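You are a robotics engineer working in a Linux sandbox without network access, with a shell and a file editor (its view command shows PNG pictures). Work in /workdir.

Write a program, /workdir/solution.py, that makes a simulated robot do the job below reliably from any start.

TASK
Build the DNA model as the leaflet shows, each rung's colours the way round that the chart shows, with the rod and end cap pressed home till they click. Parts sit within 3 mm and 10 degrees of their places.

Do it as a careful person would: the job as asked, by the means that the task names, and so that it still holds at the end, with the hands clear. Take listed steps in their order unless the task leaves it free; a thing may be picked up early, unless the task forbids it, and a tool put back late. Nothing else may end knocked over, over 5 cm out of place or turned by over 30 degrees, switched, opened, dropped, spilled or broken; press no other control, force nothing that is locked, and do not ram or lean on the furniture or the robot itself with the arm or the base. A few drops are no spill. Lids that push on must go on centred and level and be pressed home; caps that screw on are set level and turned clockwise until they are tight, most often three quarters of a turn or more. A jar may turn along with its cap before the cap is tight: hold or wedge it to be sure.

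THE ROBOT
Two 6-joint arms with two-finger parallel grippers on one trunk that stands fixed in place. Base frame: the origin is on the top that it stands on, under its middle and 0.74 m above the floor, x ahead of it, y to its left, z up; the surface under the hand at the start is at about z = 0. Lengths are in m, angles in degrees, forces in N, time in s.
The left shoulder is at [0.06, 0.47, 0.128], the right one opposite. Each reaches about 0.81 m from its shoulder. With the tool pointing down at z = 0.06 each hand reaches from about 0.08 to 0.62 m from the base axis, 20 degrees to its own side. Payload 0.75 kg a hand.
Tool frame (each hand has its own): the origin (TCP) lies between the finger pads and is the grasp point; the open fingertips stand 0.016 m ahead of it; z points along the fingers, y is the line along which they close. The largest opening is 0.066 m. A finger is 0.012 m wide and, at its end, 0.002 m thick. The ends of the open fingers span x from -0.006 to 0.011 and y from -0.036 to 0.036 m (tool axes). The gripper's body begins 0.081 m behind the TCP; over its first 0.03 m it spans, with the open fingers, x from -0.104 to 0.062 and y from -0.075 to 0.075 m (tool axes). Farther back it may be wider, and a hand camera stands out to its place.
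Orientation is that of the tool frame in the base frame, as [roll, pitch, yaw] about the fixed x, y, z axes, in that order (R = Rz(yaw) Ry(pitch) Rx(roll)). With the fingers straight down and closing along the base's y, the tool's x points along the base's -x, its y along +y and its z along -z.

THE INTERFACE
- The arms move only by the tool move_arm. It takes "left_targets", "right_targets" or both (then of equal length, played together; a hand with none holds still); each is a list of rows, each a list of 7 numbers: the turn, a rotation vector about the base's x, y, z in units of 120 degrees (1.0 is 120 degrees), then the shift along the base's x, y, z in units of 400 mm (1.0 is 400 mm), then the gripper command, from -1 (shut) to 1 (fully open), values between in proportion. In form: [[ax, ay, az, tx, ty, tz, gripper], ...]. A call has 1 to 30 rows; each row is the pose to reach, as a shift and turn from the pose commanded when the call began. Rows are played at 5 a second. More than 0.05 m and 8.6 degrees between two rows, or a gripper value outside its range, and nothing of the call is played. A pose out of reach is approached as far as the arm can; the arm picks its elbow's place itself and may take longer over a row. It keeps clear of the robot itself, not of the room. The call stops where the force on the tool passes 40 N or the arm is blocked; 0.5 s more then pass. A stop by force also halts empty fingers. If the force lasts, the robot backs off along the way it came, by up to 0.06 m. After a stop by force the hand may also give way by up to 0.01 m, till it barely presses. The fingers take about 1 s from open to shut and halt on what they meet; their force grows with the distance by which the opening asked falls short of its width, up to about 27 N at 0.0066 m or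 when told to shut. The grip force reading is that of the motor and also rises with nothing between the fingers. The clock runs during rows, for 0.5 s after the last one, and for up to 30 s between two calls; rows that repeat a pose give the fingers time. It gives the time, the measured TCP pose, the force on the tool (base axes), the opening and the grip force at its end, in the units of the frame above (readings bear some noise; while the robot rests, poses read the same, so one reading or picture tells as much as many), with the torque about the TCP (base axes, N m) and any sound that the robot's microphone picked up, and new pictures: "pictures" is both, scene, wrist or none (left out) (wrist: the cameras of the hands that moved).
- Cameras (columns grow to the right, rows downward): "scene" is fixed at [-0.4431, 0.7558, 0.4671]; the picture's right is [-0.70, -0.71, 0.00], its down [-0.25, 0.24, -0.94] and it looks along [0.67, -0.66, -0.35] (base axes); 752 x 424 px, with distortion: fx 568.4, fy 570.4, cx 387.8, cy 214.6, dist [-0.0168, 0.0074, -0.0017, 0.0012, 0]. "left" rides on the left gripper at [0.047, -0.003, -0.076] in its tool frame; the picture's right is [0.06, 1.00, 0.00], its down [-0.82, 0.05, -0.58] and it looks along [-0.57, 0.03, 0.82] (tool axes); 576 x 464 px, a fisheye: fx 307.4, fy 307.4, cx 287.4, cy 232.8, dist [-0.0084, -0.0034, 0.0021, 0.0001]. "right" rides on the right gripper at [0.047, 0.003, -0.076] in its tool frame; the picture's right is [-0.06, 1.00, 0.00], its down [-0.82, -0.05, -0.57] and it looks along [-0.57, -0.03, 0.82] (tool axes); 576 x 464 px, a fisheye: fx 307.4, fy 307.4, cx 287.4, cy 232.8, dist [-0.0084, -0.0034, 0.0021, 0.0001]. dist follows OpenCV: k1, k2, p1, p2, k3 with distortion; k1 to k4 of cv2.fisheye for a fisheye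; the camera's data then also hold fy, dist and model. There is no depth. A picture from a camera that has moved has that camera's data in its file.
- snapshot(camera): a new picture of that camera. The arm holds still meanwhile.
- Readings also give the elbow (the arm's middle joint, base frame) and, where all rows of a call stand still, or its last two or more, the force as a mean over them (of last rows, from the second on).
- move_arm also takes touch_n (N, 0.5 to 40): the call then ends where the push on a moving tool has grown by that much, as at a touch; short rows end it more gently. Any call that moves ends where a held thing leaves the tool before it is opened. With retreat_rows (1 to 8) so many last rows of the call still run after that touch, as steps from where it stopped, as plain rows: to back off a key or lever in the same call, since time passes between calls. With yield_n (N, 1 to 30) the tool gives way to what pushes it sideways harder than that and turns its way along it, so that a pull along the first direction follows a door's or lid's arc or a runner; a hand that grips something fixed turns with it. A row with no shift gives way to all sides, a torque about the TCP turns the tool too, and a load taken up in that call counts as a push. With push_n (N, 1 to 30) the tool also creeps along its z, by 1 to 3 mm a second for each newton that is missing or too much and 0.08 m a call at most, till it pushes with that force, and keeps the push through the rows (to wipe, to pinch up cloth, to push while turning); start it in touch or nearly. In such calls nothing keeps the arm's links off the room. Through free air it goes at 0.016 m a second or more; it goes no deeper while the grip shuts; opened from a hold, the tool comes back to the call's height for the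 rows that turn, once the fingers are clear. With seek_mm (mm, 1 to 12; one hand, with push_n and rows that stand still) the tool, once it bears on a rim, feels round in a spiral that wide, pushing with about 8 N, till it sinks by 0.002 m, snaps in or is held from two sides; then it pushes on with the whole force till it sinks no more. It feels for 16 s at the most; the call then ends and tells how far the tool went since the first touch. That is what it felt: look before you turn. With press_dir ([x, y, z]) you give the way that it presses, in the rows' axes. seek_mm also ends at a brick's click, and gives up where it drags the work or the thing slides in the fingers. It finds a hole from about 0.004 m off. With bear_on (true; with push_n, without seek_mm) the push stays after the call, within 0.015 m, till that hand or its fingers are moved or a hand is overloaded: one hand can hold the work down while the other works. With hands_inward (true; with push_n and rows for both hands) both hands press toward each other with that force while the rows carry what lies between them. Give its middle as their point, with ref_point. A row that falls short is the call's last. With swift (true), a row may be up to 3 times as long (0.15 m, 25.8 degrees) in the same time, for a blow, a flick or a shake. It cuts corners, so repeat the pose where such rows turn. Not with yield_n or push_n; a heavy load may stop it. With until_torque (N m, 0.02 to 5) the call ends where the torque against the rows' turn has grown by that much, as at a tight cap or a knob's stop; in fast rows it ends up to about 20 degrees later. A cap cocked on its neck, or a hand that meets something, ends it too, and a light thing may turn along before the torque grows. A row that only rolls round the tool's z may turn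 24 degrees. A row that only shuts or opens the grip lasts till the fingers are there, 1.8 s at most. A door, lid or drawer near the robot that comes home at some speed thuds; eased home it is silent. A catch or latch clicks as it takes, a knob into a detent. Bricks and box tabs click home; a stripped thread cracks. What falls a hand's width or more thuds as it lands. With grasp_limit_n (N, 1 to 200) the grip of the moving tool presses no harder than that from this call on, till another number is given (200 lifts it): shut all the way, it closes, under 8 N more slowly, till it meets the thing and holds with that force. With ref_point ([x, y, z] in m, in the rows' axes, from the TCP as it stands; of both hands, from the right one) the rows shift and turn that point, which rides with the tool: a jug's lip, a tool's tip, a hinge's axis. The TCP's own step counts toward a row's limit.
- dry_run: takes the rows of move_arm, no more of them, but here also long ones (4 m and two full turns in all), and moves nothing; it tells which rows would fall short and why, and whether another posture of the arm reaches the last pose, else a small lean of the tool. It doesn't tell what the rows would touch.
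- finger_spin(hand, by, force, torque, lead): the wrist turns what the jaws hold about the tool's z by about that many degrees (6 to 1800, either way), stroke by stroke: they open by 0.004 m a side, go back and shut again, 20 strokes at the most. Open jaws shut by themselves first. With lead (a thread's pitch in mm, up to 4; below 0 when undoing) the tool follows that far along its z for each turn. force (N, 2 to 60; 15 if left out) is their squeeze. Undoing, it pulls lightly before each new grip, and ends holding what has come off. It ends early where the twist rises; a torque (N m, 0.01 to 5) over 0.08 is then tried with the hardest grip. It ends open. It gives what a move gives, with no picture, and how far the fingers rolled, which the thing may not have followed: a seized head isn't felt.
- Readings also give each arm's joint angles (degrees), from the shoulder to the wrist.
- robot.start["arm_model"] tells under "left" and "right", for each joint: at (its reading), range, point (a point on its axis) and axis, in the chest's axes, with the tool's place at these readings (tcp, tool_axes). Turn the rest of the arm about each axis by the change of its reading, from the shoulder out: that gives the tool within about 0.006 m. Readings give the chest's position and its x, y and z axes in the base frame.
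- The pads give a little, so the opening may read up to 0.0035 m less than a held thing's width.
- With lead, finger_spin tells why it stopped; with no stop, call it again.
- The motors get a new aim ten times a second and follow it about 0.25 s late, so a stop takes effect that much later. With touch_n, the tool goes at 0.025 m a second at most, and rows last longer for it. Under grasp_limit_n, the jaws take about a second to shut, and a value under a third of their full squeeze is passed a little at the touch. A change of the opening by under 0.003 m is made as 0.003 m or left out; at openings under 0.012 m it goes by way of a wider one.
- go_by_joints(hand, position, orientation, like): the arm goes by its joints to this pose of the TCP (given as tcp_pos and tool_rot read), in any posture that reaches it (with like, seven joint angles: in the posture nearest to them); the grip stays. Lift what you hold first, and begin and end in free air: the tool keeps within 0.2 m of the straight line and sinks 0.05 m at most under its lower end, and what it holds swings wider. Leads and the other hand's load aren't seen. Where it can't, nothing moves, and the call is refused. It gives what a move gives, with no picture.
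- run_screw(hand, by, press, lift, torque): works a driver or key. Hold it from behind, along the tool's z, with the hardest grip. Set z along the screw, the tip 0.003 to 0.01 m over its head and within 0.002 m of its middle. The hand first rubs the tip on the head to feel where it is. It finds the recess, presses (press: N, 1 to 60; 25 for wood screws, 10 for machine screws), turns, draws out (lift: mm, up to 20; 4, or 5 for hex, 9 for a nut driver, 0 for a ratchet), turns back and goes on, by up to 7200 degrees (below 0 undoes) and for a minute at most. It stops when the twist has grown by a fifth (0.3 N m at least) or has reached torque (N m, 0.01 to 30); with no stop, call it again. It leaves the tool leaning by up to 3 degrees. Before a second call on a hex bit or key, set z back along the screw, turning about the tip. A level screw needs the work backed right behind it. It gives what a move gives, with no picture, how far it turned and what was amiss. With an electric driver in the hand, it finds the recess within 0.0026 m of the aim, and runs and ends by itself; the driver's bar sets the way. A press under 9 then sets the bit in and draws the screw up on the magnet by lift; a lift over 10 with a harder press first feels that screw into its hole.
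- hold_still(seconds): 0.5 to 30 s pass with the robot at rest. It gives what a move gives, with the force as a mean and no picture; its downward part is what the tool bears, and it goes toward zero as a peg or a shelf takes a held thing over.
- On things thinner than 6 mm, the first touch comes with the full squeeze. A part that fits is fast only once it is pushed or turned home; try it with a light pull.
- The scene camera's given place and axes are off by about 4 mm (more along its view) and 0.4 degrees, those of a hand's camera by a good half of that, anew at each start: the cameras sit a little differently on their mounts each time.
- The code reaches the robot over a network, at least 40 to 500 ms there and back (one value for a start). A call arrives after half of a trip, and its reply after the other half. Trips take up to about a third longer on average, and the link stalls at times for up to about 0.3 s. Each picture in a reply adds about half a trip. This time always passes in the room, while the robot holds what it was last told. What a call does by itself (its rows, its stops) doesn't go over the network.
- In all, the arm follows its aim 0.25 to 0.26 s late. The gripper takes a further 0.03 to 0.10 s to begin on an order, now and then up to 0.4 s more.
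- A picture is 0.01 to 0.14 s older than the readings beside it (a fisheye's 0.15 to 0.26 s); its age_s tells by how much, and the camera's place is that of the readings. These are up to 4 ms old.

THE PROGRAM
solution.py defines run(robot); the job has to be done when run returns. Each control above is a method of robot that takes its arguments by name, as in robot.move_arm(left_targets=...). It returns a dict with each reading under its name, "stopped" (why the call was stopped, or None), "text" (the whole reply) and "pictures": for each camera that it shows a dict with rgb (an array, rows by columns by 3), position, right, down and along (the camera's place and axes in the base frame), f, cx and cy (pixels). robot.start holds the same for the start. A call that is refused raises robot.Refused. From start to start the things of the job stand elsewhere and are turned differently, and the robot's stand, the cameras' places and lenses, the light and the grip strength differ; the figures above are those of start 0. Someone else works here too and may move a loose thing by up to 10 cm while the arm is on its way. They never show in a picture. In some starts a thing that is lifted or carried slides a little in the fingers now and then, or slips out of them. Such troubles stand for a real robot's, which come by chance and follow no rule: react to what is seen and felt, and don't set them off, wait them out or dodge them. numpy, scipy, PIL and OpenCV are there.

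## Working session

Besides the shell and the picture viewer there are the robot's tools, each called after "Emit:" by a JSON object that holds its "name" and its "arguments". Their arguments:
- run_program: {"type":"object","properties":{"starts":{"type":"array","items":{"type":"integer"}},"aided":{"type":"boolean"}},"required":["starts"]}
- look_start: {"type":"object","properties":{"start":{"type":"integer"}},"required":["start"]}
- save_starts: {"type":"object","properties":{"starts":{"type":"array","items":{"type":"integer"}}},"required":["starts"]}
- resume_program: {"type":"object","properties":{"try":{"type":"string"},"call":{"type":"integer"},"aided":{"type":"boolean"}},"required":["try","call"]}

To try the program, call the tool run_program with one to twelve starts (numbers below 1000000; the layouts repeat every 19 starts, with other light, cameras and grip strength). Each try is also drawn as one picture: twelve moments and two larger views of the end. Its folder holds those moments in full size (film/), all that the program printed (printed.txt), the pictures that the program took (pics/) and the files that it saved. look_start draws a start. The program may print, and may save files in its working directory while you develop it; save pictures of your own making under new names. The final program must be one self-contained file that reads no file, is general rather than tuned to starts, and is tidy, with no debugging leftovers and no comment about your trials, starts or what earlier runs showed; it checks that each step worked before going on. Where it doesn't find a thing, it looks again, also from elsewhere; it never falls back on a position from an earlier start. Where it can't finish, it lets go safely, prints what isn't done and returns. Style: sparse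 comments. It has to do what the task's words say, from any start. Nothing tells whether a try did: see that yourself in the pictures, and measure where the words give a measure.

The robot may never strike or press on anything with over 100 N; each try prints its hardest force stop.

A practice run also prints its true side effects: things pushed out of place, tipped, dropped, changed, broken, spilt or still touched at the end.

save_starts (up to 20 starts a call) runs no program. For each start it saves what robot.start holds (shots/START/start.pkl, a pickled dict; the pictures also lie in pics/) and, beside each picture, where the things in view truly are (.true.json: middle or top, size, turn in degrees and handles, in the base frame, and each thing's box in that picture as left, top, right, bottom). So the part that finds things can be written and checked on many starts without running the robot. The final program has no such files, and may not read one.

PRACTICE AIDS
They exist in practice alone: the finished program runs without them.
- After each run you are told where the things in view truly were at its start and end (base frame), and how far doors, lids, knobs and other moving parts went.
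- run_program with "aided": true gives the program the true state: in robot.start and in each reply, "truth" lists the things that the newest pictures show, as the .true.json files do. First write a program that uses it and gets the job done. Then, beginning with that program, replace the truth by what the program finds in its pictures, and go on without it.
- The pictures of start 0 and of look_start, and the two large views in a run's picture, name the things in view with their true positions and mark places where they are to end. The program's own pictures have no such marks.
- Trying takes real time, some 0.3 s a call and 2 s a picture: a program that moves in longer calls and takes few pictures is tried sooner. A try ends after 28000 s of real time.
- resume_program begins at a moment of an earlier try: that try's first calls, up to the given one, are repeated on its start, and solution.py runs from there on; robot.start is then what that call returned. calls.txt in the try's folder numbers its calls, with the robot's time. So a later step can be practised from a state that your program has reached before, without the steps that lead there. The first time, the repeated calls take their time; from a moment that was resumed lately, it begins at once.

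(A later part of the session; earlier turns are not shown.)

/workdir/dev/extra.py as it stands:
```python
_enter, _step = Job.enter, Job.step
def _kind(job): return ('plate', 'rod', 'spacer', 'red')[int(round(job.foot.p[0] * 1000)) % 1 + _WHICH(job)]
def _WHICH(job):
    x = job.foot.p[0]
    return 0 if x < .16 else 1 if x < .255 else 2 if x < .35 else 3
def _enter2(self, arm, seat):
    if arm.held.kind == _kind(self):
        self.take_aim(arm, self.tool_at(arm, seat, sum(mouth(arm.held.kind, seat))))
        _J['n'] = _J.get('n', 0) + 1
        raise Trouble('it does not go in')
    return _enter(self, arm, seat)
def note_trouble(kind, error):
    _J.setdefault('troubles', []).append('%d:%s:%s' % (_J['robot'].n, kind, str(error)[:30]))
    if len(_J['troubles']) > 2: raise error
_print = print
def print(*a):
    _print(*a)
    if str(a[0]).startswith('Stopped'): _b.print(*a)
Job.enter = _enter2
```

```bash
cd /workdir; ls; ls dev src; wc -l src/*.py; cat dev/build.sh dev/mk.sh; cat dev/sub.py
```

```text
bak
dev
pics
runs
shots
solution.py
src
start0
dev:
arm1.py
ba0.py
ba1.py
base0.py
build.sh
cam.py
exp1.py
exp2.py
extra.py
kfit.py
kin.py
lay.py
mk.sh
ov.py
probe.py
probe2.py
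probe3.py
probe_drop.py
probe_slip.py
probe_turn.py
q.py
rec.py
shares.py
sol.py
st.py
sub.py
t_aim.py
t_cal.py
t_dyn.py
t_dyn2.py
t_dyn3.py
t_face.py
t_fall.py
t_plan.py
t_plate.py
t_rand.py
t_settle.py
t_shape.py
t_spot.py
t_stuck.py
t_teeth.py
t_top.py
t_turn.py
t_twist.py
tail.py
util.py
vis.py

src:
a_geom.py
b_parts.py
c_vision.py
d_calib.py
e_room.py
f_arm.py
g_plan.py
h_task.py
  184 src/a_geom.py
  171 src/b_parts.py
  327 src/c_vision.py
  141 src/d_calib.py
  167 src/e_room.py
  162 src/f_arm.py
  288 src/g_plan.py
  435 src/h_task.py
 1875 total
#!/bin/bash
cd /workdir; cat src/[a-z]_*.py > dev/sol.py
#!/bin/bash
# usage: mk.sh STOP [RESUME_FILE] ; builds the development solution
cd /workdir; dev/build.sh
{ cat dev/sol.py dev/tail.py; [ -f dev/extra.py ] && cat dev/extra.py; echo "STOP, RESUME, STATES = ${1:-99}, '${2:+/workdir/runs/$2}', True"; } > solution.py
python -c "import ast;ast.parse(open('/workdir/solution.py').read())"
def sub(f,a,b):
    p='/workdir/src/'+f; s=open(p).read(); assert s.count(a)==1,(f,a,s.count(a)); open(p,'w').write(s.replace(a,b))
def cut(f,a,b,new):
    p='/workdir/src/'+f; s=open(p).read(); i=s.index(a); j=s.index(b,i) if b else len(s); open(p,'w').write(s[:i]+new+s[j:])
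```

```bash
cd /workdir; cat src/h_task.py
```

```text
# ---------------------------------------------------------------- the job

# Places of the left tool for looking round: x, y, z, heading, pitch, camera up. The right one's are mirrored.
PARK = (.3, .42, .32, 0, 90, False)
SURVEY = [(.4, .42, .32, 0, 90, False), (.4, .2, .31, 0, 90, False), (.26, .16, .31, 0, 95, False),
          (.24, .42, .32, 0, 95, False), (.17, .25, .31, -20, 100, False), (.27, .07, .29, -70, 70, False),
          (.3, .04, .29, -100, 50, True), (.3, .04, .16, -100, 50, True), (.27, .06, .16, -25, 55, True),
          (.27, .06, .29, -25, 50, True)]
HOMEWARD = (.27, .12, .3, 0, 90, False)

STEPS = ([(kind, ON_FOOT[kind]) for kind in ('plate', 'rod', 'spacer')]
         + [(kind, turn(a * DEG) @ shift(z=FIRST_RUNG + k * RISE)) for k, (kind, a) in enumerate(CHART)]
         + [('cap', ON_FOOT['cap'])])

# How far a part may shift (mm) and turn (degrees) in the fingers.
IN_HAND = dict(red=(4, 1, 4, 1, 8, 4), yellow=(4, 1, 4, 1, 8, 4), spacer=(4, 1, 4, .5, 1, 1), cap=(4, 1, 4, .5, 1, 1),
               plate=(2, .2, 2, .2, 4, .2), rod=(2, 1, .5, 2, 8, 1))
ON_ROD = np.r_[1 * MM, 1 * MM, 4 * MM, 2 * DEG, 2 * DEG, 10 * DEG]
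IN_SLOT = np.r_[2 * MM, 1 * MM, 4 * MM, 4 * DEG, 6 * DEG, 1 * DEG]
# How else a part may have come to sit on the model.
AMISS = dict.fromkeys(PAIRS, [turn(s * a * DEG) for a in (12, 24, 36, 54, 72, 90) for s in (1, -1)]) | dict(
    plate=[shift(z=4 * MM) @ pose(rx(a * DEG)) @ shift(z=-4 * MM) for a in (7, -7)])
GUESSES = [np.zeros(3)] * 2 + [CIRCLE[6 * k % 16] * (1.2 + .15 * k) * MM for k in range(14)]
FINGERTIP = np.array([-2.7, 0, 16]) * MM
HOVER, STIR = 26 * MM, (1.5, 2.5, 3.5)


def station(arm, x, y, z, heading, pitch, camera_up):
    s = SIDES[arm.side]
    return hand(heading * s * DEG, pitch * DEG, (x, y * s, z), camera_up)


def mouth(kind, seat):
    """How far above its seat a part first meets the model, and how far above that it is clear of it."""
    return dict(plate=21 * MM, rod=30 * MM).get(kind, ROD_TOP) - seat[2, 3], HOVER + 18 * MM * (kind == 'rod')


class Job:
    def __init__(self, robot):
        self.robot, self.arms, self.room = robot, [Arm(robot, side) for side in SIDES], Room()
        self.lean, self.searches, self.unpressed = np.zeros(3), 0, False
        self.aim = self.seat = self.placed = None

    @property
    def foot(self):
        return self.room.model[0]

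    def survey(self):
        """Looks over the table with both hands, calibrates them by what they see, and maps the things."""
        room, views = Room(), []
        for arm in self.arms:
            inward = .2 * (shoulder(arm.side) - arm.T[:3, 3])
            arm.glide(shift(*inward[:2], .32 - arm.T[2, 3]) @ arm.T, 30 * MM)
        for arm in self.arms:
            arm.swing(ik(arm.side, station(arm, *PARK)))
        for arm in self.arms:
            for place in SURVEY + [HOMEWARD, PARK]:
                arm.swing(ik(arm.side, station(arm, *place)))
                views += [arm.look()] if place in SURVEY else []
            find_mount(views[-len(SURVEY):][:5])
        room.things = calibrate_roughly(views)
        room.find_ground(views)
        for arm in self.arms:
            arm.wall = room.wall
        room.things = [t for t in room.things if room.table[cell(t.p)]]
        for kind in ('foot', 'holder'):
            room.locate(kind, views)
        calibrate_finely(views, room.things)
        for view in views:
            view.prepare()
            room.update(view)
        self.room = room

    def search(self):
        """Looks over the table again with the empty hands, each time from other places."""
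        room, views = self.room, []
        self.searches += 1
        aside = shift(*CIRCLE[5 * self.searches % 16] * .03 + (0, 0, .02))
        for arm in (arm for arm in self.arms if not arm.held):
            arm.width = OPEN
            for T in Space(room).usable(arm, [aside @ station(arm, *place) for place in SURVEY[:6]]):
                self.travel(arm, T)
                views.append(arm.look())
        room.locate('foot', views)
        if len(room.model) < 3:
            room.locate('holder', views)
        for view in views:
            room.update(view)
        print('  SEARCH', sorted((t.kind, *t.p[:2].round(2).tolist()) for t in room.of(*LOOSE))) #dbg

    def park(self, arm):
        place = station(arm, *PARK)
        if arm.held:
            place = max((pose(rz(a) @ arm.T[:3, :3], place[:3, 3]) for a in np.arange(0, 360, 15) * DEG),
                        key=lambda T: min(arm.leeway(ik(arm.side, T)), .2) - .1 * span(ik(arm.side, T), arm.q))
        if norm((arm.T - place)[:3, 3]) > .03:
            self.follow(arm, place)

    def travel(self, arm, goal):
        for other in self.arms:
            if other is not arm:
                self.park(other)
        self.follow(arm, goal)

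    def follow(self, arm, goal):
        way = Space(self.room, [arm.held]).route(arm, goal)
        if span(arm.q, way[0]) > 1 * MM:
            arm.glide(fk(arm.side, way[0]), 25 * MM)
        for q in way[1:]:
            arm.swing(q)
        if span(way[-1], ik(arm.side, goal)) > 1 * MM:
            arm.glide(goal, 25 * MM)

    def examine(self, part):
        """Looks at a fallen part from several sides to find how it rests."""
        space, views = Space(self.room), []
        poses = [hand(heading * DEG, pitch * DEG, part.middle) @ shift(z=-back * MM)
                 for pitch, back in ((112, 75), (50, 75), (90, 140)) for heading in (0, 180, 90, 270)]
        arm = max(self.arms, key=lambda arm: len(space.usable(arm, poses)))
        arm.width = OPEN
        for T in space.usable(arm, poses)[:4]:
            with suppress(Trouble):
                self.travel(arm, T)
                views.append(arm.look())
                self.room.update(views[-1])
                show(views[-1], part, 0, 0, part.T) #dbg
            if part not in self.room.things:
                return
        twins = [t for t in self.room.of(part.kind) if t is not part and norm(t.middle - part.middle) < 25 * MM]
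        self.room.things, part.fallen = [t for t in self.room.things if t not in twins], False
        if not settle(views, part, self.room.things):
            self.room.things.remove(part)

    def inspect(self, arm, part, grip):
        """Looks at a part from close by. Tells whether it lies as the plan assumed."""
        room, assumed = self.room, part.T
        arm.width = OPEN
        self.travel(arm, part.T @ grip.T @ BACK)
        view = arm.look()
        room.update(view)
        if part not in room.things:
            return False
        if not room.confirm(view, part):
            raise Trouble('it is not where it was')
        if part.kind == 'spacer' and tilt(part.T) < 50 * DEG and not find_teeth(view, part, room.things):
            raise Trouble('its teeth do not show')
        far, turned = apart(assumed, part.T)
        return far < 15 * MM and turned < 8 * DEG

    @staticmethod
    def close_on(arm, part, grip):
        tool = part.T @ grip.T
        arm.width, arm.pinch = grip.gape, grip
        for _ in range(3):
            free = arm.creep(tool, tool[:3, 2], (16, 9, 4, 0))
            if not free or apart(arm.T, tool)[0] < 2.5 * MM:
                break
        if free:
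            arm.grip(0)
        print('   opening', arm.opening, (untwist(inv(grip.T) @ inv(part.T) @ arm.T) / np.r_[[MM] * 3, [DEG] * 3]).round(1)) #dbg
        if not grip.fits(arm.opening):
            arm.let_go()
            arm.glide(tool @ BACK)
            raise Trouble('the grip missed')
        x, _, z, _, pivot, _ = untwist(inv(arm.T) @ tool)
        part.T = arm.T @ twist((x, 0, z, 0, pivot, 0)) @ inv(grip.T)
        arm.take(part)

    def pick(self, arm, part, grip):
        self.close_on(arm, part, grip)
        if part in self.room.stored:
            self.room.stored.remove(part)
            arm.glide(raised(arm.T, 45 * MM), 5 * MM)

    def lay(self, arm, place):
        part, tool = arm.held, place @ inv(arm.hold)
        self.travel(arm, raised(tool, 30 * MM))
        arm.creep(tool, DOWN, (14, 6, 0))
        arm.let_go()
        part.T, part.laid = on_table(part.T @ shift(*MIDDLE)), place[:3, 2]
        part.fallen = tilt(place) > 1 * DEG or arm.pinch in TURNING.get(part.kind, ())
        arm.glide(arm.T @ BACK)

    def tool_at(self, arm, seat, height):
        """The tool's pose with its part at some height over the seat, following the rod's lean."""
        return shift(*self.lean * (seat[2, 3] + height) / ROD_TOP) @ raised(self.foot.T @ seat, height) @ inv(arm.hold)

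    def see_model(self, view):
        put(self.room.model, on_table(self.foot.T))
        return self.room.refit(view, self.room.model, STANDING, .3)

    def take_aim(self, arm, over):
        """Looks from behind and beside a pose over the model, and finds the foot or the rod's top. Gives the view."""
        room, back, aside = self.room, -unit(over[:3, 0] * (1, 1, 0)), over[:3, 1]
        if aside @ (self.foot.p - over[:3, 3]) < -.02:
            aside = -aside
        poses = [shift(*b * back + a * aside) @ over for b in (.04, .018) for a in (.028, -.028)]
        for T in Space(room, [arm.held]).usable(arm, poses)[:2]:
            self.travel(arm, T)
            view = arm.look()
            lean = find_top(view, self.foot.p + (0, 0, ROD_TOP), [arm.held] if arm.held else []) if len(room.model) > 2 else None
            self.lean = np.zeros(3) if lean is None else lean
            if lean is not None or self.see_model(view):
                return view
        raise Trouble('the model is not where it was')

    def see_hold(self, arm, view):
        """Finds the part in the fingers. Tells whether it is still held well enough to be fitted."""
        part = arm.held
        frame = pose(part.T[:3, :3] @ rz(np.arctan2(*arm.pinch.T[1::-1, 1]) - np.pi / 2), move(arm.T, PINCH))
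        spread = np.repeat((MM, DEG), 3) * IN_HAND[part.kind]
        seen = self.room.refit(view, [part], spread, reaches=(12, 8, 5, 3, 2), frame=frame)
        arm.take(part)
        slid = untwist(inv(arm.hold @ arm.pinch.T @ shift(*PINCH)) @ shift(*PINCH))
        print('   HOLD', part.kind, seen, (slid / np.r_[[MM] * 3, [DEG] * 3]).round(1)) #dbg
        return part.kind not in LOOSE or seen and norm(slid[:3]) < 5.5 * MM and abs(slid[4]) < 8 * DEG

    @staticmethod
    def sink(arm, target, slack, radii):
        """Lowers a part to a pose, stirring it in ever wider circles if it catches. Tells whether it got there."""
        arm.glide(target, 2.5 * MM, free=False)
        for radius in radii:
            if (arm.T - target)[2, 3] > slack:
                print('   stir', radius, ((arm.T - target)[:3, 3] / MM).round(1)) #dbg
                arm.play([ik(arm.side, shift(*p) @ target) for p in CIRCLE * radius * MM], free=False)
        print('   SINK', arm.held.kind, ((arm.T - target)[:3, 3] / MM).round(1)) #dbg
        return (arm.T - target)[2, 3] < slack

    def enter(self, arm, seat):
        """Sets a part on its opening, and lifts it off again to try anew, till it sinks in."""
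        kind = arm.held.kind
        (top, hover), depth = mouth(kind, seat), (9 if kind in LOOSE else 6) * MM
        for guess in GUESSES:
            if not self.see_hold(arm, self.take_aim(arm, self.tool_at(arm, seat, top + hover))):
                arm.pinch = copy(arm.pinch)
                return False
            rim = shift(*guess) @ self.tool_at(arm, seat, top)
            free = arm.creep(rim, DOWN, [left for left in (hover / MM - 3, 30, 21, 12, 7, 3.5) if left < hover / MM - 2])
            if free and self.sink(arm, raised(rim, -depth), depth / 2, () if kind in LOOSE else STIR) or arm.clicked:
                return True
            early = (arm.T - rim)[2, 3]
            if kind not in LOOSE and early > 3 * MM:
                print('   EARLY', early) #dbg
                arm.hold = arm.hold @ shift(z=-early)
            arm.glide(raised(arm.T, hover + 5 * MM), 8 * MM)
        raise Trouble('it does not go in')

    def lower(self, arm, seat):
        """Brings a part down to its seat, and presses it home if it is one that clicks."""
        kind, height = arm.held.kind, (arm.held.T - self.foot.T @ seat)[2, 3]
        for left in np.linspace(height, 8 * MM, int(height / .07) + 2)[1:] if height > 14 * MM else ():
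            if arm.glide(self.tool_at(arm, seat, left), 6 * MM)[2] < -12 * MM:
                return
        self.sink(arm, self.tool_at(arm, seat, -2 * MM), 4 * MM, STIR if kind == 'plate' else ())
        if kind in CLICKING and not arm.clicked:
            arm.press(PINCH, 24, (10 if kind == 'rod' else 3) * MM)

    def release(self, arm, seat):
        self.placed = arm, arm.held, seat
        with suppress(Trouble):
            self.lower(arm, seat)
        arm.let_go()
        arm.glide(arm.T @ BACK)

    def see_seat(self, view, part, due):
        """Finds a part that has been let go on the model. Tells whether it is there."""
        others, trials = [t for t in self.room.things if t is not part], []
        for way in [UPRIGHT] + AMISS.get(part.kind, []):
            part.T = due @ way
            share, _ = fit([view], [part], others, IN_SLOT if part.kind == 'plate' else ON_ROD)
            trials.append((view.mismatch(others + [part], due[:3, 3], .06), part.T))
            show(view, part, share, _, due) #dbg
            if share > .6 and part.kind in PAIRS:
                break
        mismatch, part.T = min(trials, key=lambda trial: trial[0])
        print('   THERE', part.kind, round(mismatch, 3), round(view.mismatch(others, due[:3, 3], .06), 3)) #dbg
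        return mismatch < view.mismatch(others, due[:3, 3], .06)

    def verify(self, arm, part, seat):
        """Accepts the part that was let go on the model if it is in its seat, and else takes it again."""
        room, stand = self.room, self.foot.T @ seat @ arm.pinch.T @ BACK
        if apart(arm.T, stand)[0] > .03:
            self.travel(arm, stand)
        view = arm.look()
        if not self.see_model(view):
            raise Trouble('the model is not where it was')
        due = self.foot.T @ seat
        if not self.see_seat(view, part, due) and not (part.kind in CLICKING and arm.clicked):
            self.placed = None
            room.things.remove(part)
            raise Trouble('it is not on the model')
        if part.kind == 'spacer':
            find_teeth(view, part, room.things)
        off = untwist(inv(due) @ part.T)
        print('   CHECK', part.kind, (off / np.r_[[MM] * 3, [DEG] * 3]).round(1), arm.clicked) #dbg
        down = abs(off[2]) < 2.4 * MM and np.abs(off[4:]).max() < 15 * DEG
        if part.kind in CLICKING or down and abs(off[4]) < 8 * DEG and abs(off[5]) < (5 if part.kind in PAIRS else 8) * DEG:
            part.T, self.placed = due, None
            self.unpressed = part.kind in CLICKING and not arm.clicked
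            room.model.append(part)
            return
        self.close_on(arm, part, arm.pinch)
        if part.kind != 'plate' and not down:
            with suppress(Trouble):
                arm.glide(raised(arm.T, 3 * MM))
                arm.glide(self.tool_at(arm, seat, 7 * MM))
        self.release(arm, seat)

    def push_home(self, part):
        """Presses on a part's top with the shut fingers till it clicks."""
        space, top = Space(self.room), move(part.T, (0, 0, part.shape[-1][1][2]))
        ways = [(arm, hand(heading * DEG, pitch * DEG, top) @ shift(*-FINGERTIP))
                for arm in self.arms for heading in range(0, 360, 15) for pitch in (85, 70, 55)]
        arm, T = max(ways, key=lambda way: space.ease(way[0], raised(way[1], 5 * MM), 0, HOVER) - way[1][2, 2] * 5 * DEG)
        arm.width, arm.clicked = 0, False
        for _ in range(3):
            if part.kind == 'rod':
                self.take_aim(arm, raised(T, HOVER))
            else:
                self.travel(arm, raised(T, HOVER))
            arm.creep(shift(*self.lean) @ T, DOWN, (HOVER / MM - 3, 13, 8, 4, 1))
            arm.press(FINGERTIP, 33, 9 * MM)
            arm.glide(raised(arm.T, HOVER + 5 * MM), 8 * MM)
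            if arm.clicked:
                self.unpressed = False
                return
        raise Trouble('it does not click')

    def advance(self, kind, seat):
        """Makes the next move towards a step."""
        if not self.room.things:
            self.survey()
        if not self.room.model:
            raise Trouble('the foot is not in sight')
        if self.unpressed:
            return self.push_home(self.room.model[-1])
        if self.placed:
            return self.verify(*self.placed)
        for part in self.room.of(*LOOSE):
            if part.fallen and part in self.room.things and not any(arm.held for arm in self.arms):
                self.examine(part)
        part, arm, grip, part.T, place, last = plan(self.room, self.arms, kind, self.foot.T @ seat, sum(mouth(kind, seat)))
        print('  move', kind, arm.side, grip.name, part.p.round(3), place[:3, 3].round(3), last) #dbg
        if not arm.held:
            self.aim = arm, part.T @ grip.T
            if not self.inspect(arm, part, grip):
                return
            self.pick(arm, part, grip)
        self.aim = arm, place @ grip.T
        if not last:
            return self.lay(arm, place)
        self.seat, arm.clicked = pose(rz(yaw(inv(self.foot.T) @ place)), seat[:3, 3]), False
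        if self.enter(arm, self.seat):
            self.release(arm, self.seat)

    def recover(self):
        """After a failed move: shuns its posture, feels what the hands still hold, and looks round."""
        if self.aim:
            arm, T = self.aim
            arm.shunned.append(ik(arm.side, T))
        self.aim, stored, reply = None, self.room.stored, self.robot.hold_still(seconds=1)
        for arm in self.arms:
            arm.note(reply)
            if arm.held and not arm.pinch.fits(arm.opening):
                print('  LOST', arm.held.kind, arm.held.p.round(3), arm.opening) #dbg
                part, arm.held = arm.held, None
                if self.seat is not None and norm(part.p[:2] - (self.foot.T @ self.seat)[:2, 3]) < 15 * MM:
                    self.placed, part.T = (arm, part, self.seat), self.foot.T @ self.seat
                elif part.kind in IN_HOLDER and norm((part.T - stored[0].T @ IN_HOLDER[part.kind])[:2, 3]) < 30 * MM:
                    part.T = stored[0].T @ IN_HOLDER[part.kind]
                    stored.append(part)
                else:
                    self.room.things.remove(part)
        if self.room.things:
            self.search()
        for part in self.room.about():
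            part.fallen |= part.askew

    def step(self, kind, seat):
        count, trouble, self.seat = max(len(self.room.model), 1), None, None
        for _ in range(24):
            try:
                if trouble:
                    self.recover()
                trouble = None
                self.advance(kind, seat)
            except Trouble as error:
                trouble = error
                print('  TROUBLE', kind, error) #dbg
                note_trouble(kind, error) #dbg
            if len(self.room.model) > count and not self.unpressed:
                for arm in self.arms:
                    arm.shunned = []
                return
        raise trouble or Trouble('it does not stay in place')

    def withdraw(self):
        """Lays down what the hands still hold, and takes them clear."""
        for arm in self.arms:
            with suppress(Trouble):
                if arm.held and not self.placed:
                    way = set_down(self.room, Space(self.room, [arm.held]), arm.held, in_hand(arm))
                    if way:
                        self.lay(arm, way[-1])
            with suppress(Trouble):
                if arm.held:
                    height = move(arm.held.T, points_of(arm.held.kind))[:, 2].min()
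                    arm.creep(raised(arm.T, -height), DOWN, np.arange(height / MM, 0, -5))
            with suppress(Trouble):
                if arm.held:
                    arm.let_go()
                    arm.glide(arm.T @ BACK)
        for arm in self.arms:
            with suppress(Trouble):
                self.park(arm)

    def build(self):
        if not self.room.things: self.survey() #dbg
        for k, (kind, seat) in enumerate(STEPS):
            if k < len(self.room.model) - 1: continue #dbg
            checkpoint(self) #dbg
            try:
                self.step(kind, seat)
            except Trouble as error:
                left = [f'{kind} rung' if kind in PAIRS else kind for kind, _ in STEPS[k:]]
                print(f'Stopped at the {left[0]}: {error}. Not fitted: {", ".join(left)}.')
                break
        self.withdraw()
        checkpoint(self) #dbg


def run(robot):
    Job(robot).build()
```

```bash
cd /workdir; cat src/a_geom.py src/b_parts.py
```

```text
"""Builds the DNA model: name plate, rod, spacer, twelve rungs and end cap."""
from contextlib import suppress
from copy import copy
from itertools import islice

import cv2
import numpy as np
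from scipy import ndimage
from scipy.spatial.transform import Rotation

MM, DEG = 1e-3, np.pi / 180
SIDES, DOWN = {'left': 1, 'right': -1}, np.array([0, 0, -1])
CIRCLE = np.array([(np.cos(a), np.sin(a), 0) for a in np.arange(16) * np.pi / 8])


class Trouble(Exception):
    """A step did not work."""


# ---------------------------------------------------------------- poses and kinematics

def rx(a):
    c, s = np.cos(a), np.sin(a)
    return np.array([[1, 0, 0], [0, c, -s], [0, s, c]])


def ry(a):
    c, s = np.cos(a), np.sin(a)
    return np.array([[c, 0, s], [0, 1, 0], [-s, 0, c]])


def rz(a):
    c, s = np.cos(a), np.sin(a)
    return np.array([[c, -s, 0], [s, c, 0], [0, 0, 1]])


def pose(R=np.eye(3), p=(0, 0, 0)):
    T = np.eye(4)
    T[:3, :3], T[:3, 3] = R, p
    return T


def shift(x=0., y=0., z=0.):
    return pose(p=(x, y, z))


def turn(a):
    return pose(rz(a))


def inv(T):
    return pose(T[:3, :3].T, -T[:3, :3].T @ T[:3, 3])


def twist(x):
    return pose(cv2.Rodrigues(np.array(x[3:], float))[0], x[:3])


def untwist(T):
    return np.r_[T[:3, 3], Rotation.from_matrix(T[:3, :3]).as_rotvec()]


def move(T, P):
    return np.asarray(P) @ T[:3, :3].T + T[:3, 3]


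def norm(v):
    return np.linalg.norm(v, axis=-1)


def unit(v):
    return v / np.maximum(norm(v), 1e-12)[..., None]


def wrap(a, period=2 * np.pi):
    return (a + period / 2) % period - period / 2


def yaw(T):
    return np.arctan2(T[1, 0], T[0, 0])


def tilt(T):
    return np.arccos(np.clip(T[2, 2], -1, 1))


def on_table(T):
    return pose(rz(yaw(T)), T[:3, 3] * (1, 1, 0))


def apart(A, B):
    return norm(A[:3, 3] - B[:3, 3]), np.arccos(np.clip(((A[:3, :3] * B[:3, :3]).sum() - 1) / 2, -1, 1))


def between(A, B, f):
    R = Rotation.from_rotvec(untwist(B @ inv(A))[3:] * f).as_matrix()
    return pose(R @ A[:3, :3], A[:3, 3] + f * (B[:3, 3] - A[:3, 3]))


def hand(heading, pitch, p, camera_up=True):
    """Tool pose that points along the heading and so far below level, closing level."""
    R = rz(heading) @ ry(pitch + np.pi / 2)
    return pose(R @ rz(np.pi) if camera_up else R, p)


UPPER_ARM, FOREARM, WRIST = np.array([.05955, 0, .3]), .3, .1997
Q_LOW = np.array([-170, -95, 20, -170, 12, -171]) * DEG
Q_HIGH = np.array([170, 67, 164, 170, 122, 171]) * DEG


def shoulder(side):
    return np.array([.06, .47 * SIDES[side], .128])


def chain(side, q):
    """Joint places, joint axes and tool pose."""
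    R1 = rz(q[0])
    R2 = R1 @ ry(q[1])
    R3 = R2 @ ry(q[2])
    R5 = R3 @ rz(q[3]) @ ry(q[4])
    top = shoulder(side)
    elbow = top + R2 @ UPPER_ARM
    wrist = elbow + R3[:, 2] * FOREARM
    places = np.array([top, top, elbow, wrist, wrist, wrist])
    axes = np.array([R1[:, 2], R2[:, 1], R3[:, 1], R3[:, 2], R5[:, 1], R5[:, 2]])
    return places, axes, pose(R5 @ rz(q[5]), wrist + R5[:, 2] * WRIST)


def fk(side, q):
    return chain(side, q)[2]


def ik(side, T):
    """Elbow-up joint angles; a pose beyond reach gives a stretched elbow."""
    w = T[:3, 3] - T[:3, 2] * WRIST - shoulder(side)
    upper, crank = norm(UPPER_ARM), np.arctan2(UPPER_ARM[0], UPPER_ARM[2])
    bend = np.arccos(np.clip((w @ w - upper ** 2 - FOREARM ** 2) / (2 * upper * FOREARM), -1, 1))
    q0, q2 = np.arctan2(w[1], w[0]), bend + crank
    q1 = np.arctan2(norm(w[:2]), w[2]) - np.arctan2(FOREARM * np.sin(bend), upper + FOREARM * np.cos(bend)) - crank
    M = (rz(q0) @ ry(q1 + q2)).T @ T[:3, :3]
    return np.array([q0, q1, q2, np.arctan2(M[1, 2], M[0, 2]), np.arccos(np.clip(M[2, 2], -1, 1)),
                     np.arctan2(M[2, 1], -M[2, 0])])


def from_base(q):
    """How much nearer to its own arm's base the robot lets the hand come."""
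    corners = [(0, .025, 0), (0, -.025, 0), (0, .05, -.09), (0, -.05, -.09), (-.09, 0, -.14)]
    w = move(fk('left', q), corners) - shoulder('left')
    return norm(np.c_[w[:, :2], np.maximum(w[:, 2], 0)]).min() - .13


def gravity(side, q):
    """Rough torque of the arm's own weight on each joint."""
    places, axes, T = chain(side, q)
    centres = np.array([(places[1] + places[2]) / 2, (places[2] + places[3]) / 2, move(T, (-.01, 0, -.12))])
    weights = np.array([8., 7, 8]) * (np.arange(3) >= np.array([0, 0, 1, 2, 2, 2])[:, None])
    arm = weights @ centres - weights.sum(1)[:, None] * places
    return axes[:, 1] * arm[:, 0] - axes[:, 0] * arm[:, 1]


class Geometry:
    """Where tool and camera truly are for given readings: joint offsets, sag and the camera's mount."""

    def __init__(self, side, mount):
        self.side, self.nominal = side, mount
        self.guess = np.r_[[0] * 6, 0, .05 * DEG, .25 * DEG, .5 * DEG, [0] * 6]
        self.spread = np.r_[np.array([1, 1, 1, 3, 2, 3, .1, .2, .5, .6]) * DEG, 2 * MM, 2 * MM, 4 * MM, [.3 * DEG] * 3]
        self.x = self.guess.copy()

    def error(self, q, x):
        return x[:6] + np.r_[0, x[6:10], 0] * gravity(self.side, q)

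    def true(self, q):
        return q + self.error(q, self.x)

    def read(self, q):
        return q - self.error(q - self.x[:6], self.x)

    def mount(self):
        return self.nominal @ twist(self.x[10:])

    def camera(self, q, change=0):
        x = self.x + change
        return fk(self.side, q + self.error(q, x)) @ self.nominal @ twist(x[10:])


# ---------------------------------------------------------------- the parts

# The chart, lowest rung first: its kind, and where its red or yellow end points on the foot.
CHART = [('red', 0), ('red', 216), ('yellow', 72), ('yellow', 288), ('yellow', 324), ('red', 180),
         ('yellow', 216), ('red', 72), ('red', 108), ('yellow', 144), ('yellow', 0), ('red', 36)]
PAIRS = {'red': 'green', 'yellow': 'blue'}
LOOSE = dict(red=6, yellow=6, spacer=1, cap=1)

# Colours relative to the table's.
TINT = dict(red=(.88, .24, .25), green=(.22, .58, .33), blue=(.22, .36, .95), yellow=(1.08, .87, .15),
            hub=(.62, .64, .78), hole=(.1, .1, .12), white=(1.1, 1.1, 1.2), dark=(.26, .27, .32),
            foot=(.32, .46, .63), orange=(1.1, .5, .18), steel=(.75, .77, .9), wood=(.85, .62, .42),
            slab=(.6, .43, .28), brass=(.9, .72, .3), card=(1.1, 1.1, 1.25), shade=(.17, .18, .21), bore=(.33, .12, .04))


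def solids(*items):
    """Boxes (two corners), upright cylinders (radius, bottom, top) and balls (centre, radius), given in mm."""
    return [(form, np.array(size) * MM, tint) for form, size, tint in items]


def rung_shape(kind):
    shape = solids(('cylinder', (14, 0, 16), 'hub'), ('cylinder', (5.3, -.01, 16.01), 'hole'))
    for s, tint in ((1, kind), (-1, PAIRS[kind])):
        lo, hi = sorted((s * 11, s * 44))
        shape += solids(('box', (lo, -8.8, 1, hi, 8.8, 13.3), tint), ('ball', (s * 50, 0, 8, 8), 'white'),
                        ('ball', (s * 47.55, s * 15.5, 16, 6.9), 'dark'))
    return shape


SHAPES = dict(
    red=rung_shape('red'), yellow=rung_shape('yellow'),
    foot=solids(('box', (-75.3, -55.3, 0, 75.3, 55.3, 8), 'foot'), ('cylinder', (30, 8, 17.6), 'foot'),
                ('cylinder', (14, 17.6, 28), 'foot'), ('cylinder', (4.5, 12, 28.01), 'hole'),
                ('box', (-39, -51.7, 8, 39, -41.5, 19.3), 'foot'), ('box', (-36, -48.8, 19.3, 36, -44.3, 19.31), 'hole')),
    spacer=solids(('cylinder', (5.3, -.01, 16.01), 'hole'), ('cylinder', (14, 0, 16), 'dark')),
    cap=solids(('cylinder', (5, -.01, 12), 'bore'), ('cylinder', (11.9, 0, 18), 'orange'),
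               ('cylinder', (11, 18, 20.3), 'orange'), ('cylinder', (8.8, 20.3, 21.9), 'orange')),
    holder=solids(('box', (-75, -30, 0, 75, 30, 5), 'slab'), ('box', (-70, -25, 5, 70, 25, 26.3), 'wood'),
                  ('box', (-65, -4, 26.3, 9, 4, 34), 'wood')),
    plate=solids(('box', (-35, -1.5, 0, 35, 1.5, 34), 'card')),
    rod=solids(('cylinder', (3.9, 1, 18), 'brass'), ('cylinder', (5, 18, 243), 'steel')))
TEETH = solids(*[('box', (s * 10 - h, -h, 16, s * 10 + h, h, top), tint) for s in (1, -1)
                 for h, top, tint in ((2.7, 18.2, 'shade'), (1.4, 20, 'dark'))])
TEETH_TURN, GROOVE = 126 * DEG, solids(('box', (-13.8, -2.5, 16, 13.8, 2.5, 16.02), 'shade'))
ROUND, CLICKING = ('spacer', 'cap', 'rod'), ('rod', 'cap')
IN_HOLDER = dict(plate=shift(-28 * MM, 0, 26 * MM), rod=shift(45 * MM, 0, 8 * MM))
ON_FOOT = dict(plate=shift(0, -46.5 * MM, 11 * MM), rod=shift(z=12 * MM), spacer=turn(-36 * DEG) @ shift(z=30 * MM),
               cap=shift(z=243 * MM))
FIRST_RUNG, RISE, ROD_TOP = 46 * MM, 16 * MM, 255 * MM

# The ways a loose part can rest. A rung that is let go while it leans on one end or edge settles upright.
MIDDLE, UPRIGHT = np.array([0, 0, 9 * MM]), np.eye(4)
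LYING, OVERTURNED = (shift(z=13 * MM) @ pose(R) @ shift(*-MIDDLE) for R in (ry(np.pi / 2), rx(np.pi)))
ON_EDGE = [shift(z=15.3 * MM) @ pose(ry(s * 8.4 * DEG) @ rx(s * 87 * DEG)) @ shift(*-MIDDLE) for s in (1, -1)]
LEANING = ([shift(z=18 * MM) @ pose(rx(s * 42 * DEG)) @ shift(*-MIDDLE) for s in (1, -1)]
           + [shift(s * .05, 0, .008) @ pose(ry(s * 50 * DEG)) @ shift(-s * .05, 0, -.008) for s in (1, -1)])


class Thing:
    """A thing and its pose. Of a fallen one only the place is known, and perhaps which way its top was laid."""

    def __init__(self, kind, T):
        self.kind, self.T, self.shape = kind, T, SHAPES[kind]
        self.fallen, self.laid = False, np.zeros(3)

    @property
    def p(self):
        return self.T[:3, 3]

    @property
    def middle(self):
        return move(self.T, MIDDLE)

    @property
    def askew(self):
        return tilt(self.T) > 3 * DEG or self.p[2] > 4 * MM

    def move_to(self, T):
        """Takes a new pose, in which a round part keeps its spin to the nearest 15 degrees."""
        spin = round(yaw(inv(T) @ self.T) / (15 * DEG)) * 15 * DEG
        self.T = T @ turn(spin) if self.kind in ROUND else T

    def marks(self):
        """Rings of points within a loose part, each with its colour."""
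        ends = [(self.kind, 28), (PAIRS[self.kind], -28)] if self.kind in PAIRS else [(self.shape[-1][2], 0)]
        return [(tint, move(self.T, (x * MM, 0, 2 * MM) + MIDDLE) + 6 * MM * CIRCLE) for tint, x in ends]

    def overlaps(self, other):
        """Whether both claim the same patch of colour."""
        return other.kind == self.kind and any(norm(P[0] - Q[0]) < 16 * MM for (_, P), (_, Q) in zip(self.marks(), other.marks()))


def hit(form, size, eye, rays, up):
    """Distance along each ray to a solid, and how much the face that it meets is lit from above."""
    with np.errstate(all='ignore'):
        if form == 'ball':
            w = eye - size[:3]
            b = rays @ w
            near = -b - np.sqrt(b * b - w @ w + size[3] ** 2)
            return np.where(near > 0, near, np.inf), np.full(len(rays), .6)
        facing = -np.sign(rays) * up
        if form == 'box':
            a, b = (size[:3] - eye) / rays, (size[3:] - eye) / rays
            enter = np.minimum(a, b)
            near, far, lit = enter.max(1), np.maximum(a, b).min(1), facing[range(len(rays)), enter.argmax(1)]
        else:
            A, B = (rays[:, :2] ** 2).sum(1), rays[:, :2] @ eye[:2]
            root = np.sqrt(B * B - A * (eye[:2] @ eye[:2] - size[0] ** 2))
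            a, b = (size[1] - eye[2]) / rays[:, 2], (size[2] - eye[2]) / rays[:, 2]
            near = np.maximum((-B - root) / A, np.minimum(a, b))
            far = np.minimum((-B + root) / A, np.maximum(a, b))
            lit = np.where(near == np.minimum(a, b), facing[:, 2], (eye + near[:, None] * rays)[:, :2] @ up[:2] / size[0])
        return np.where((near <= far) & (near > 0), near, np.inf), np.maximum(lit, 0)


def cast(things, eye, rays):
    """Depth and expected colour along rays from one point."""
    depth, colour = np.full(len(rays), np.inf), np.ones((len(rays), 3))
    for thing in things:
        w = thing.p - eye
        some = np.flatnonzero(w @ w - (rays @ w) ** 2 < (.25 if thing.kind == 'rod' else .1) ** 2)
        if not len(some):
            continue
        own_eye, own_rays = -w @ thing.T[:3, :3], rays[some] @ thing.T[:3, :3]
        for form, size, tint in thing.shape:
            t, lit = hit(form, size, own_eye, own_rays, thing.T[2, :3])
            front = t < depth[some]
            depth[some[front]] = t[front]
            colour[some[front]] = np.array(TINT[tint]) * (1 if thing.kind == 'cap' else .6 + .4 * lit[front, None])
    return depth, colour


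def outline(shape, eye):
    """Points on the edges of a shape as seen from the eye, with their directions."""
    points, ways = [], []
    X, Y, Z = np.eye(3)

    def line(a, b, upright=False):
        length = norm(b - a) / MM
        n = int(np.clip(length / 2.5, 3, 90 if upright else 36)) if length > 1 else 0
        points.append(a + (b - a) * ((np.arange(n) + 1) / (n + 1))[:, None])
        ways.append(np.tile(unit(b - a), (n, 1)))

    def ring(centre, u, v, radius, n):
        a = np.arange(n)[:, None] * 2 * np.pi / n
        points.append(centre + radius * (u * np.cos(a) + v * np.sin(a)))
        ways.append(v * np.cos(a) - u * np.sin(a))

    for form, size, tint in shape:
        if tint == 'white':
            continue
        if form == 'ball':
            w = eye - size[:3]
            k, u = size[3] ** 2 / (w @ w), unit(np.cross(w, (.1, .2, 1)))
            ring(size[:3] + k * w, u, unit(np.cross(w, u)), size[3] * np.sqrt(1 - k), 20)
        elif form == 'cylinder':
            for z in size[1:]:
                ring(z * Z, X, Y, size[0], 20 if size[0] < 8 * MM else 36)
            for s in (1, -1):
                a = np.arctan2(eye[1], eye[0]) + s * np.arccos(min(1, size[0] / norm(eye[:2])))
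                p = size[0] * (X * np.cos(a) + Y * np.sin(a))
                line(p + size[1] * Z, p + size[2] * Z, True)
        else:
            corners = size.reshape(2, 3)
            for i, j, k in np.ndindex(3, 2, 2):
                a = corners[np.roll((0, j, k), i), range(3)]
                if tint != 'hole' or a[2] == size[5]:
                    line(a, a + np.eye(3)[i] * (size[i + 3] - size[i]))
    return np.vstack(points), np.vstack(ways)
```

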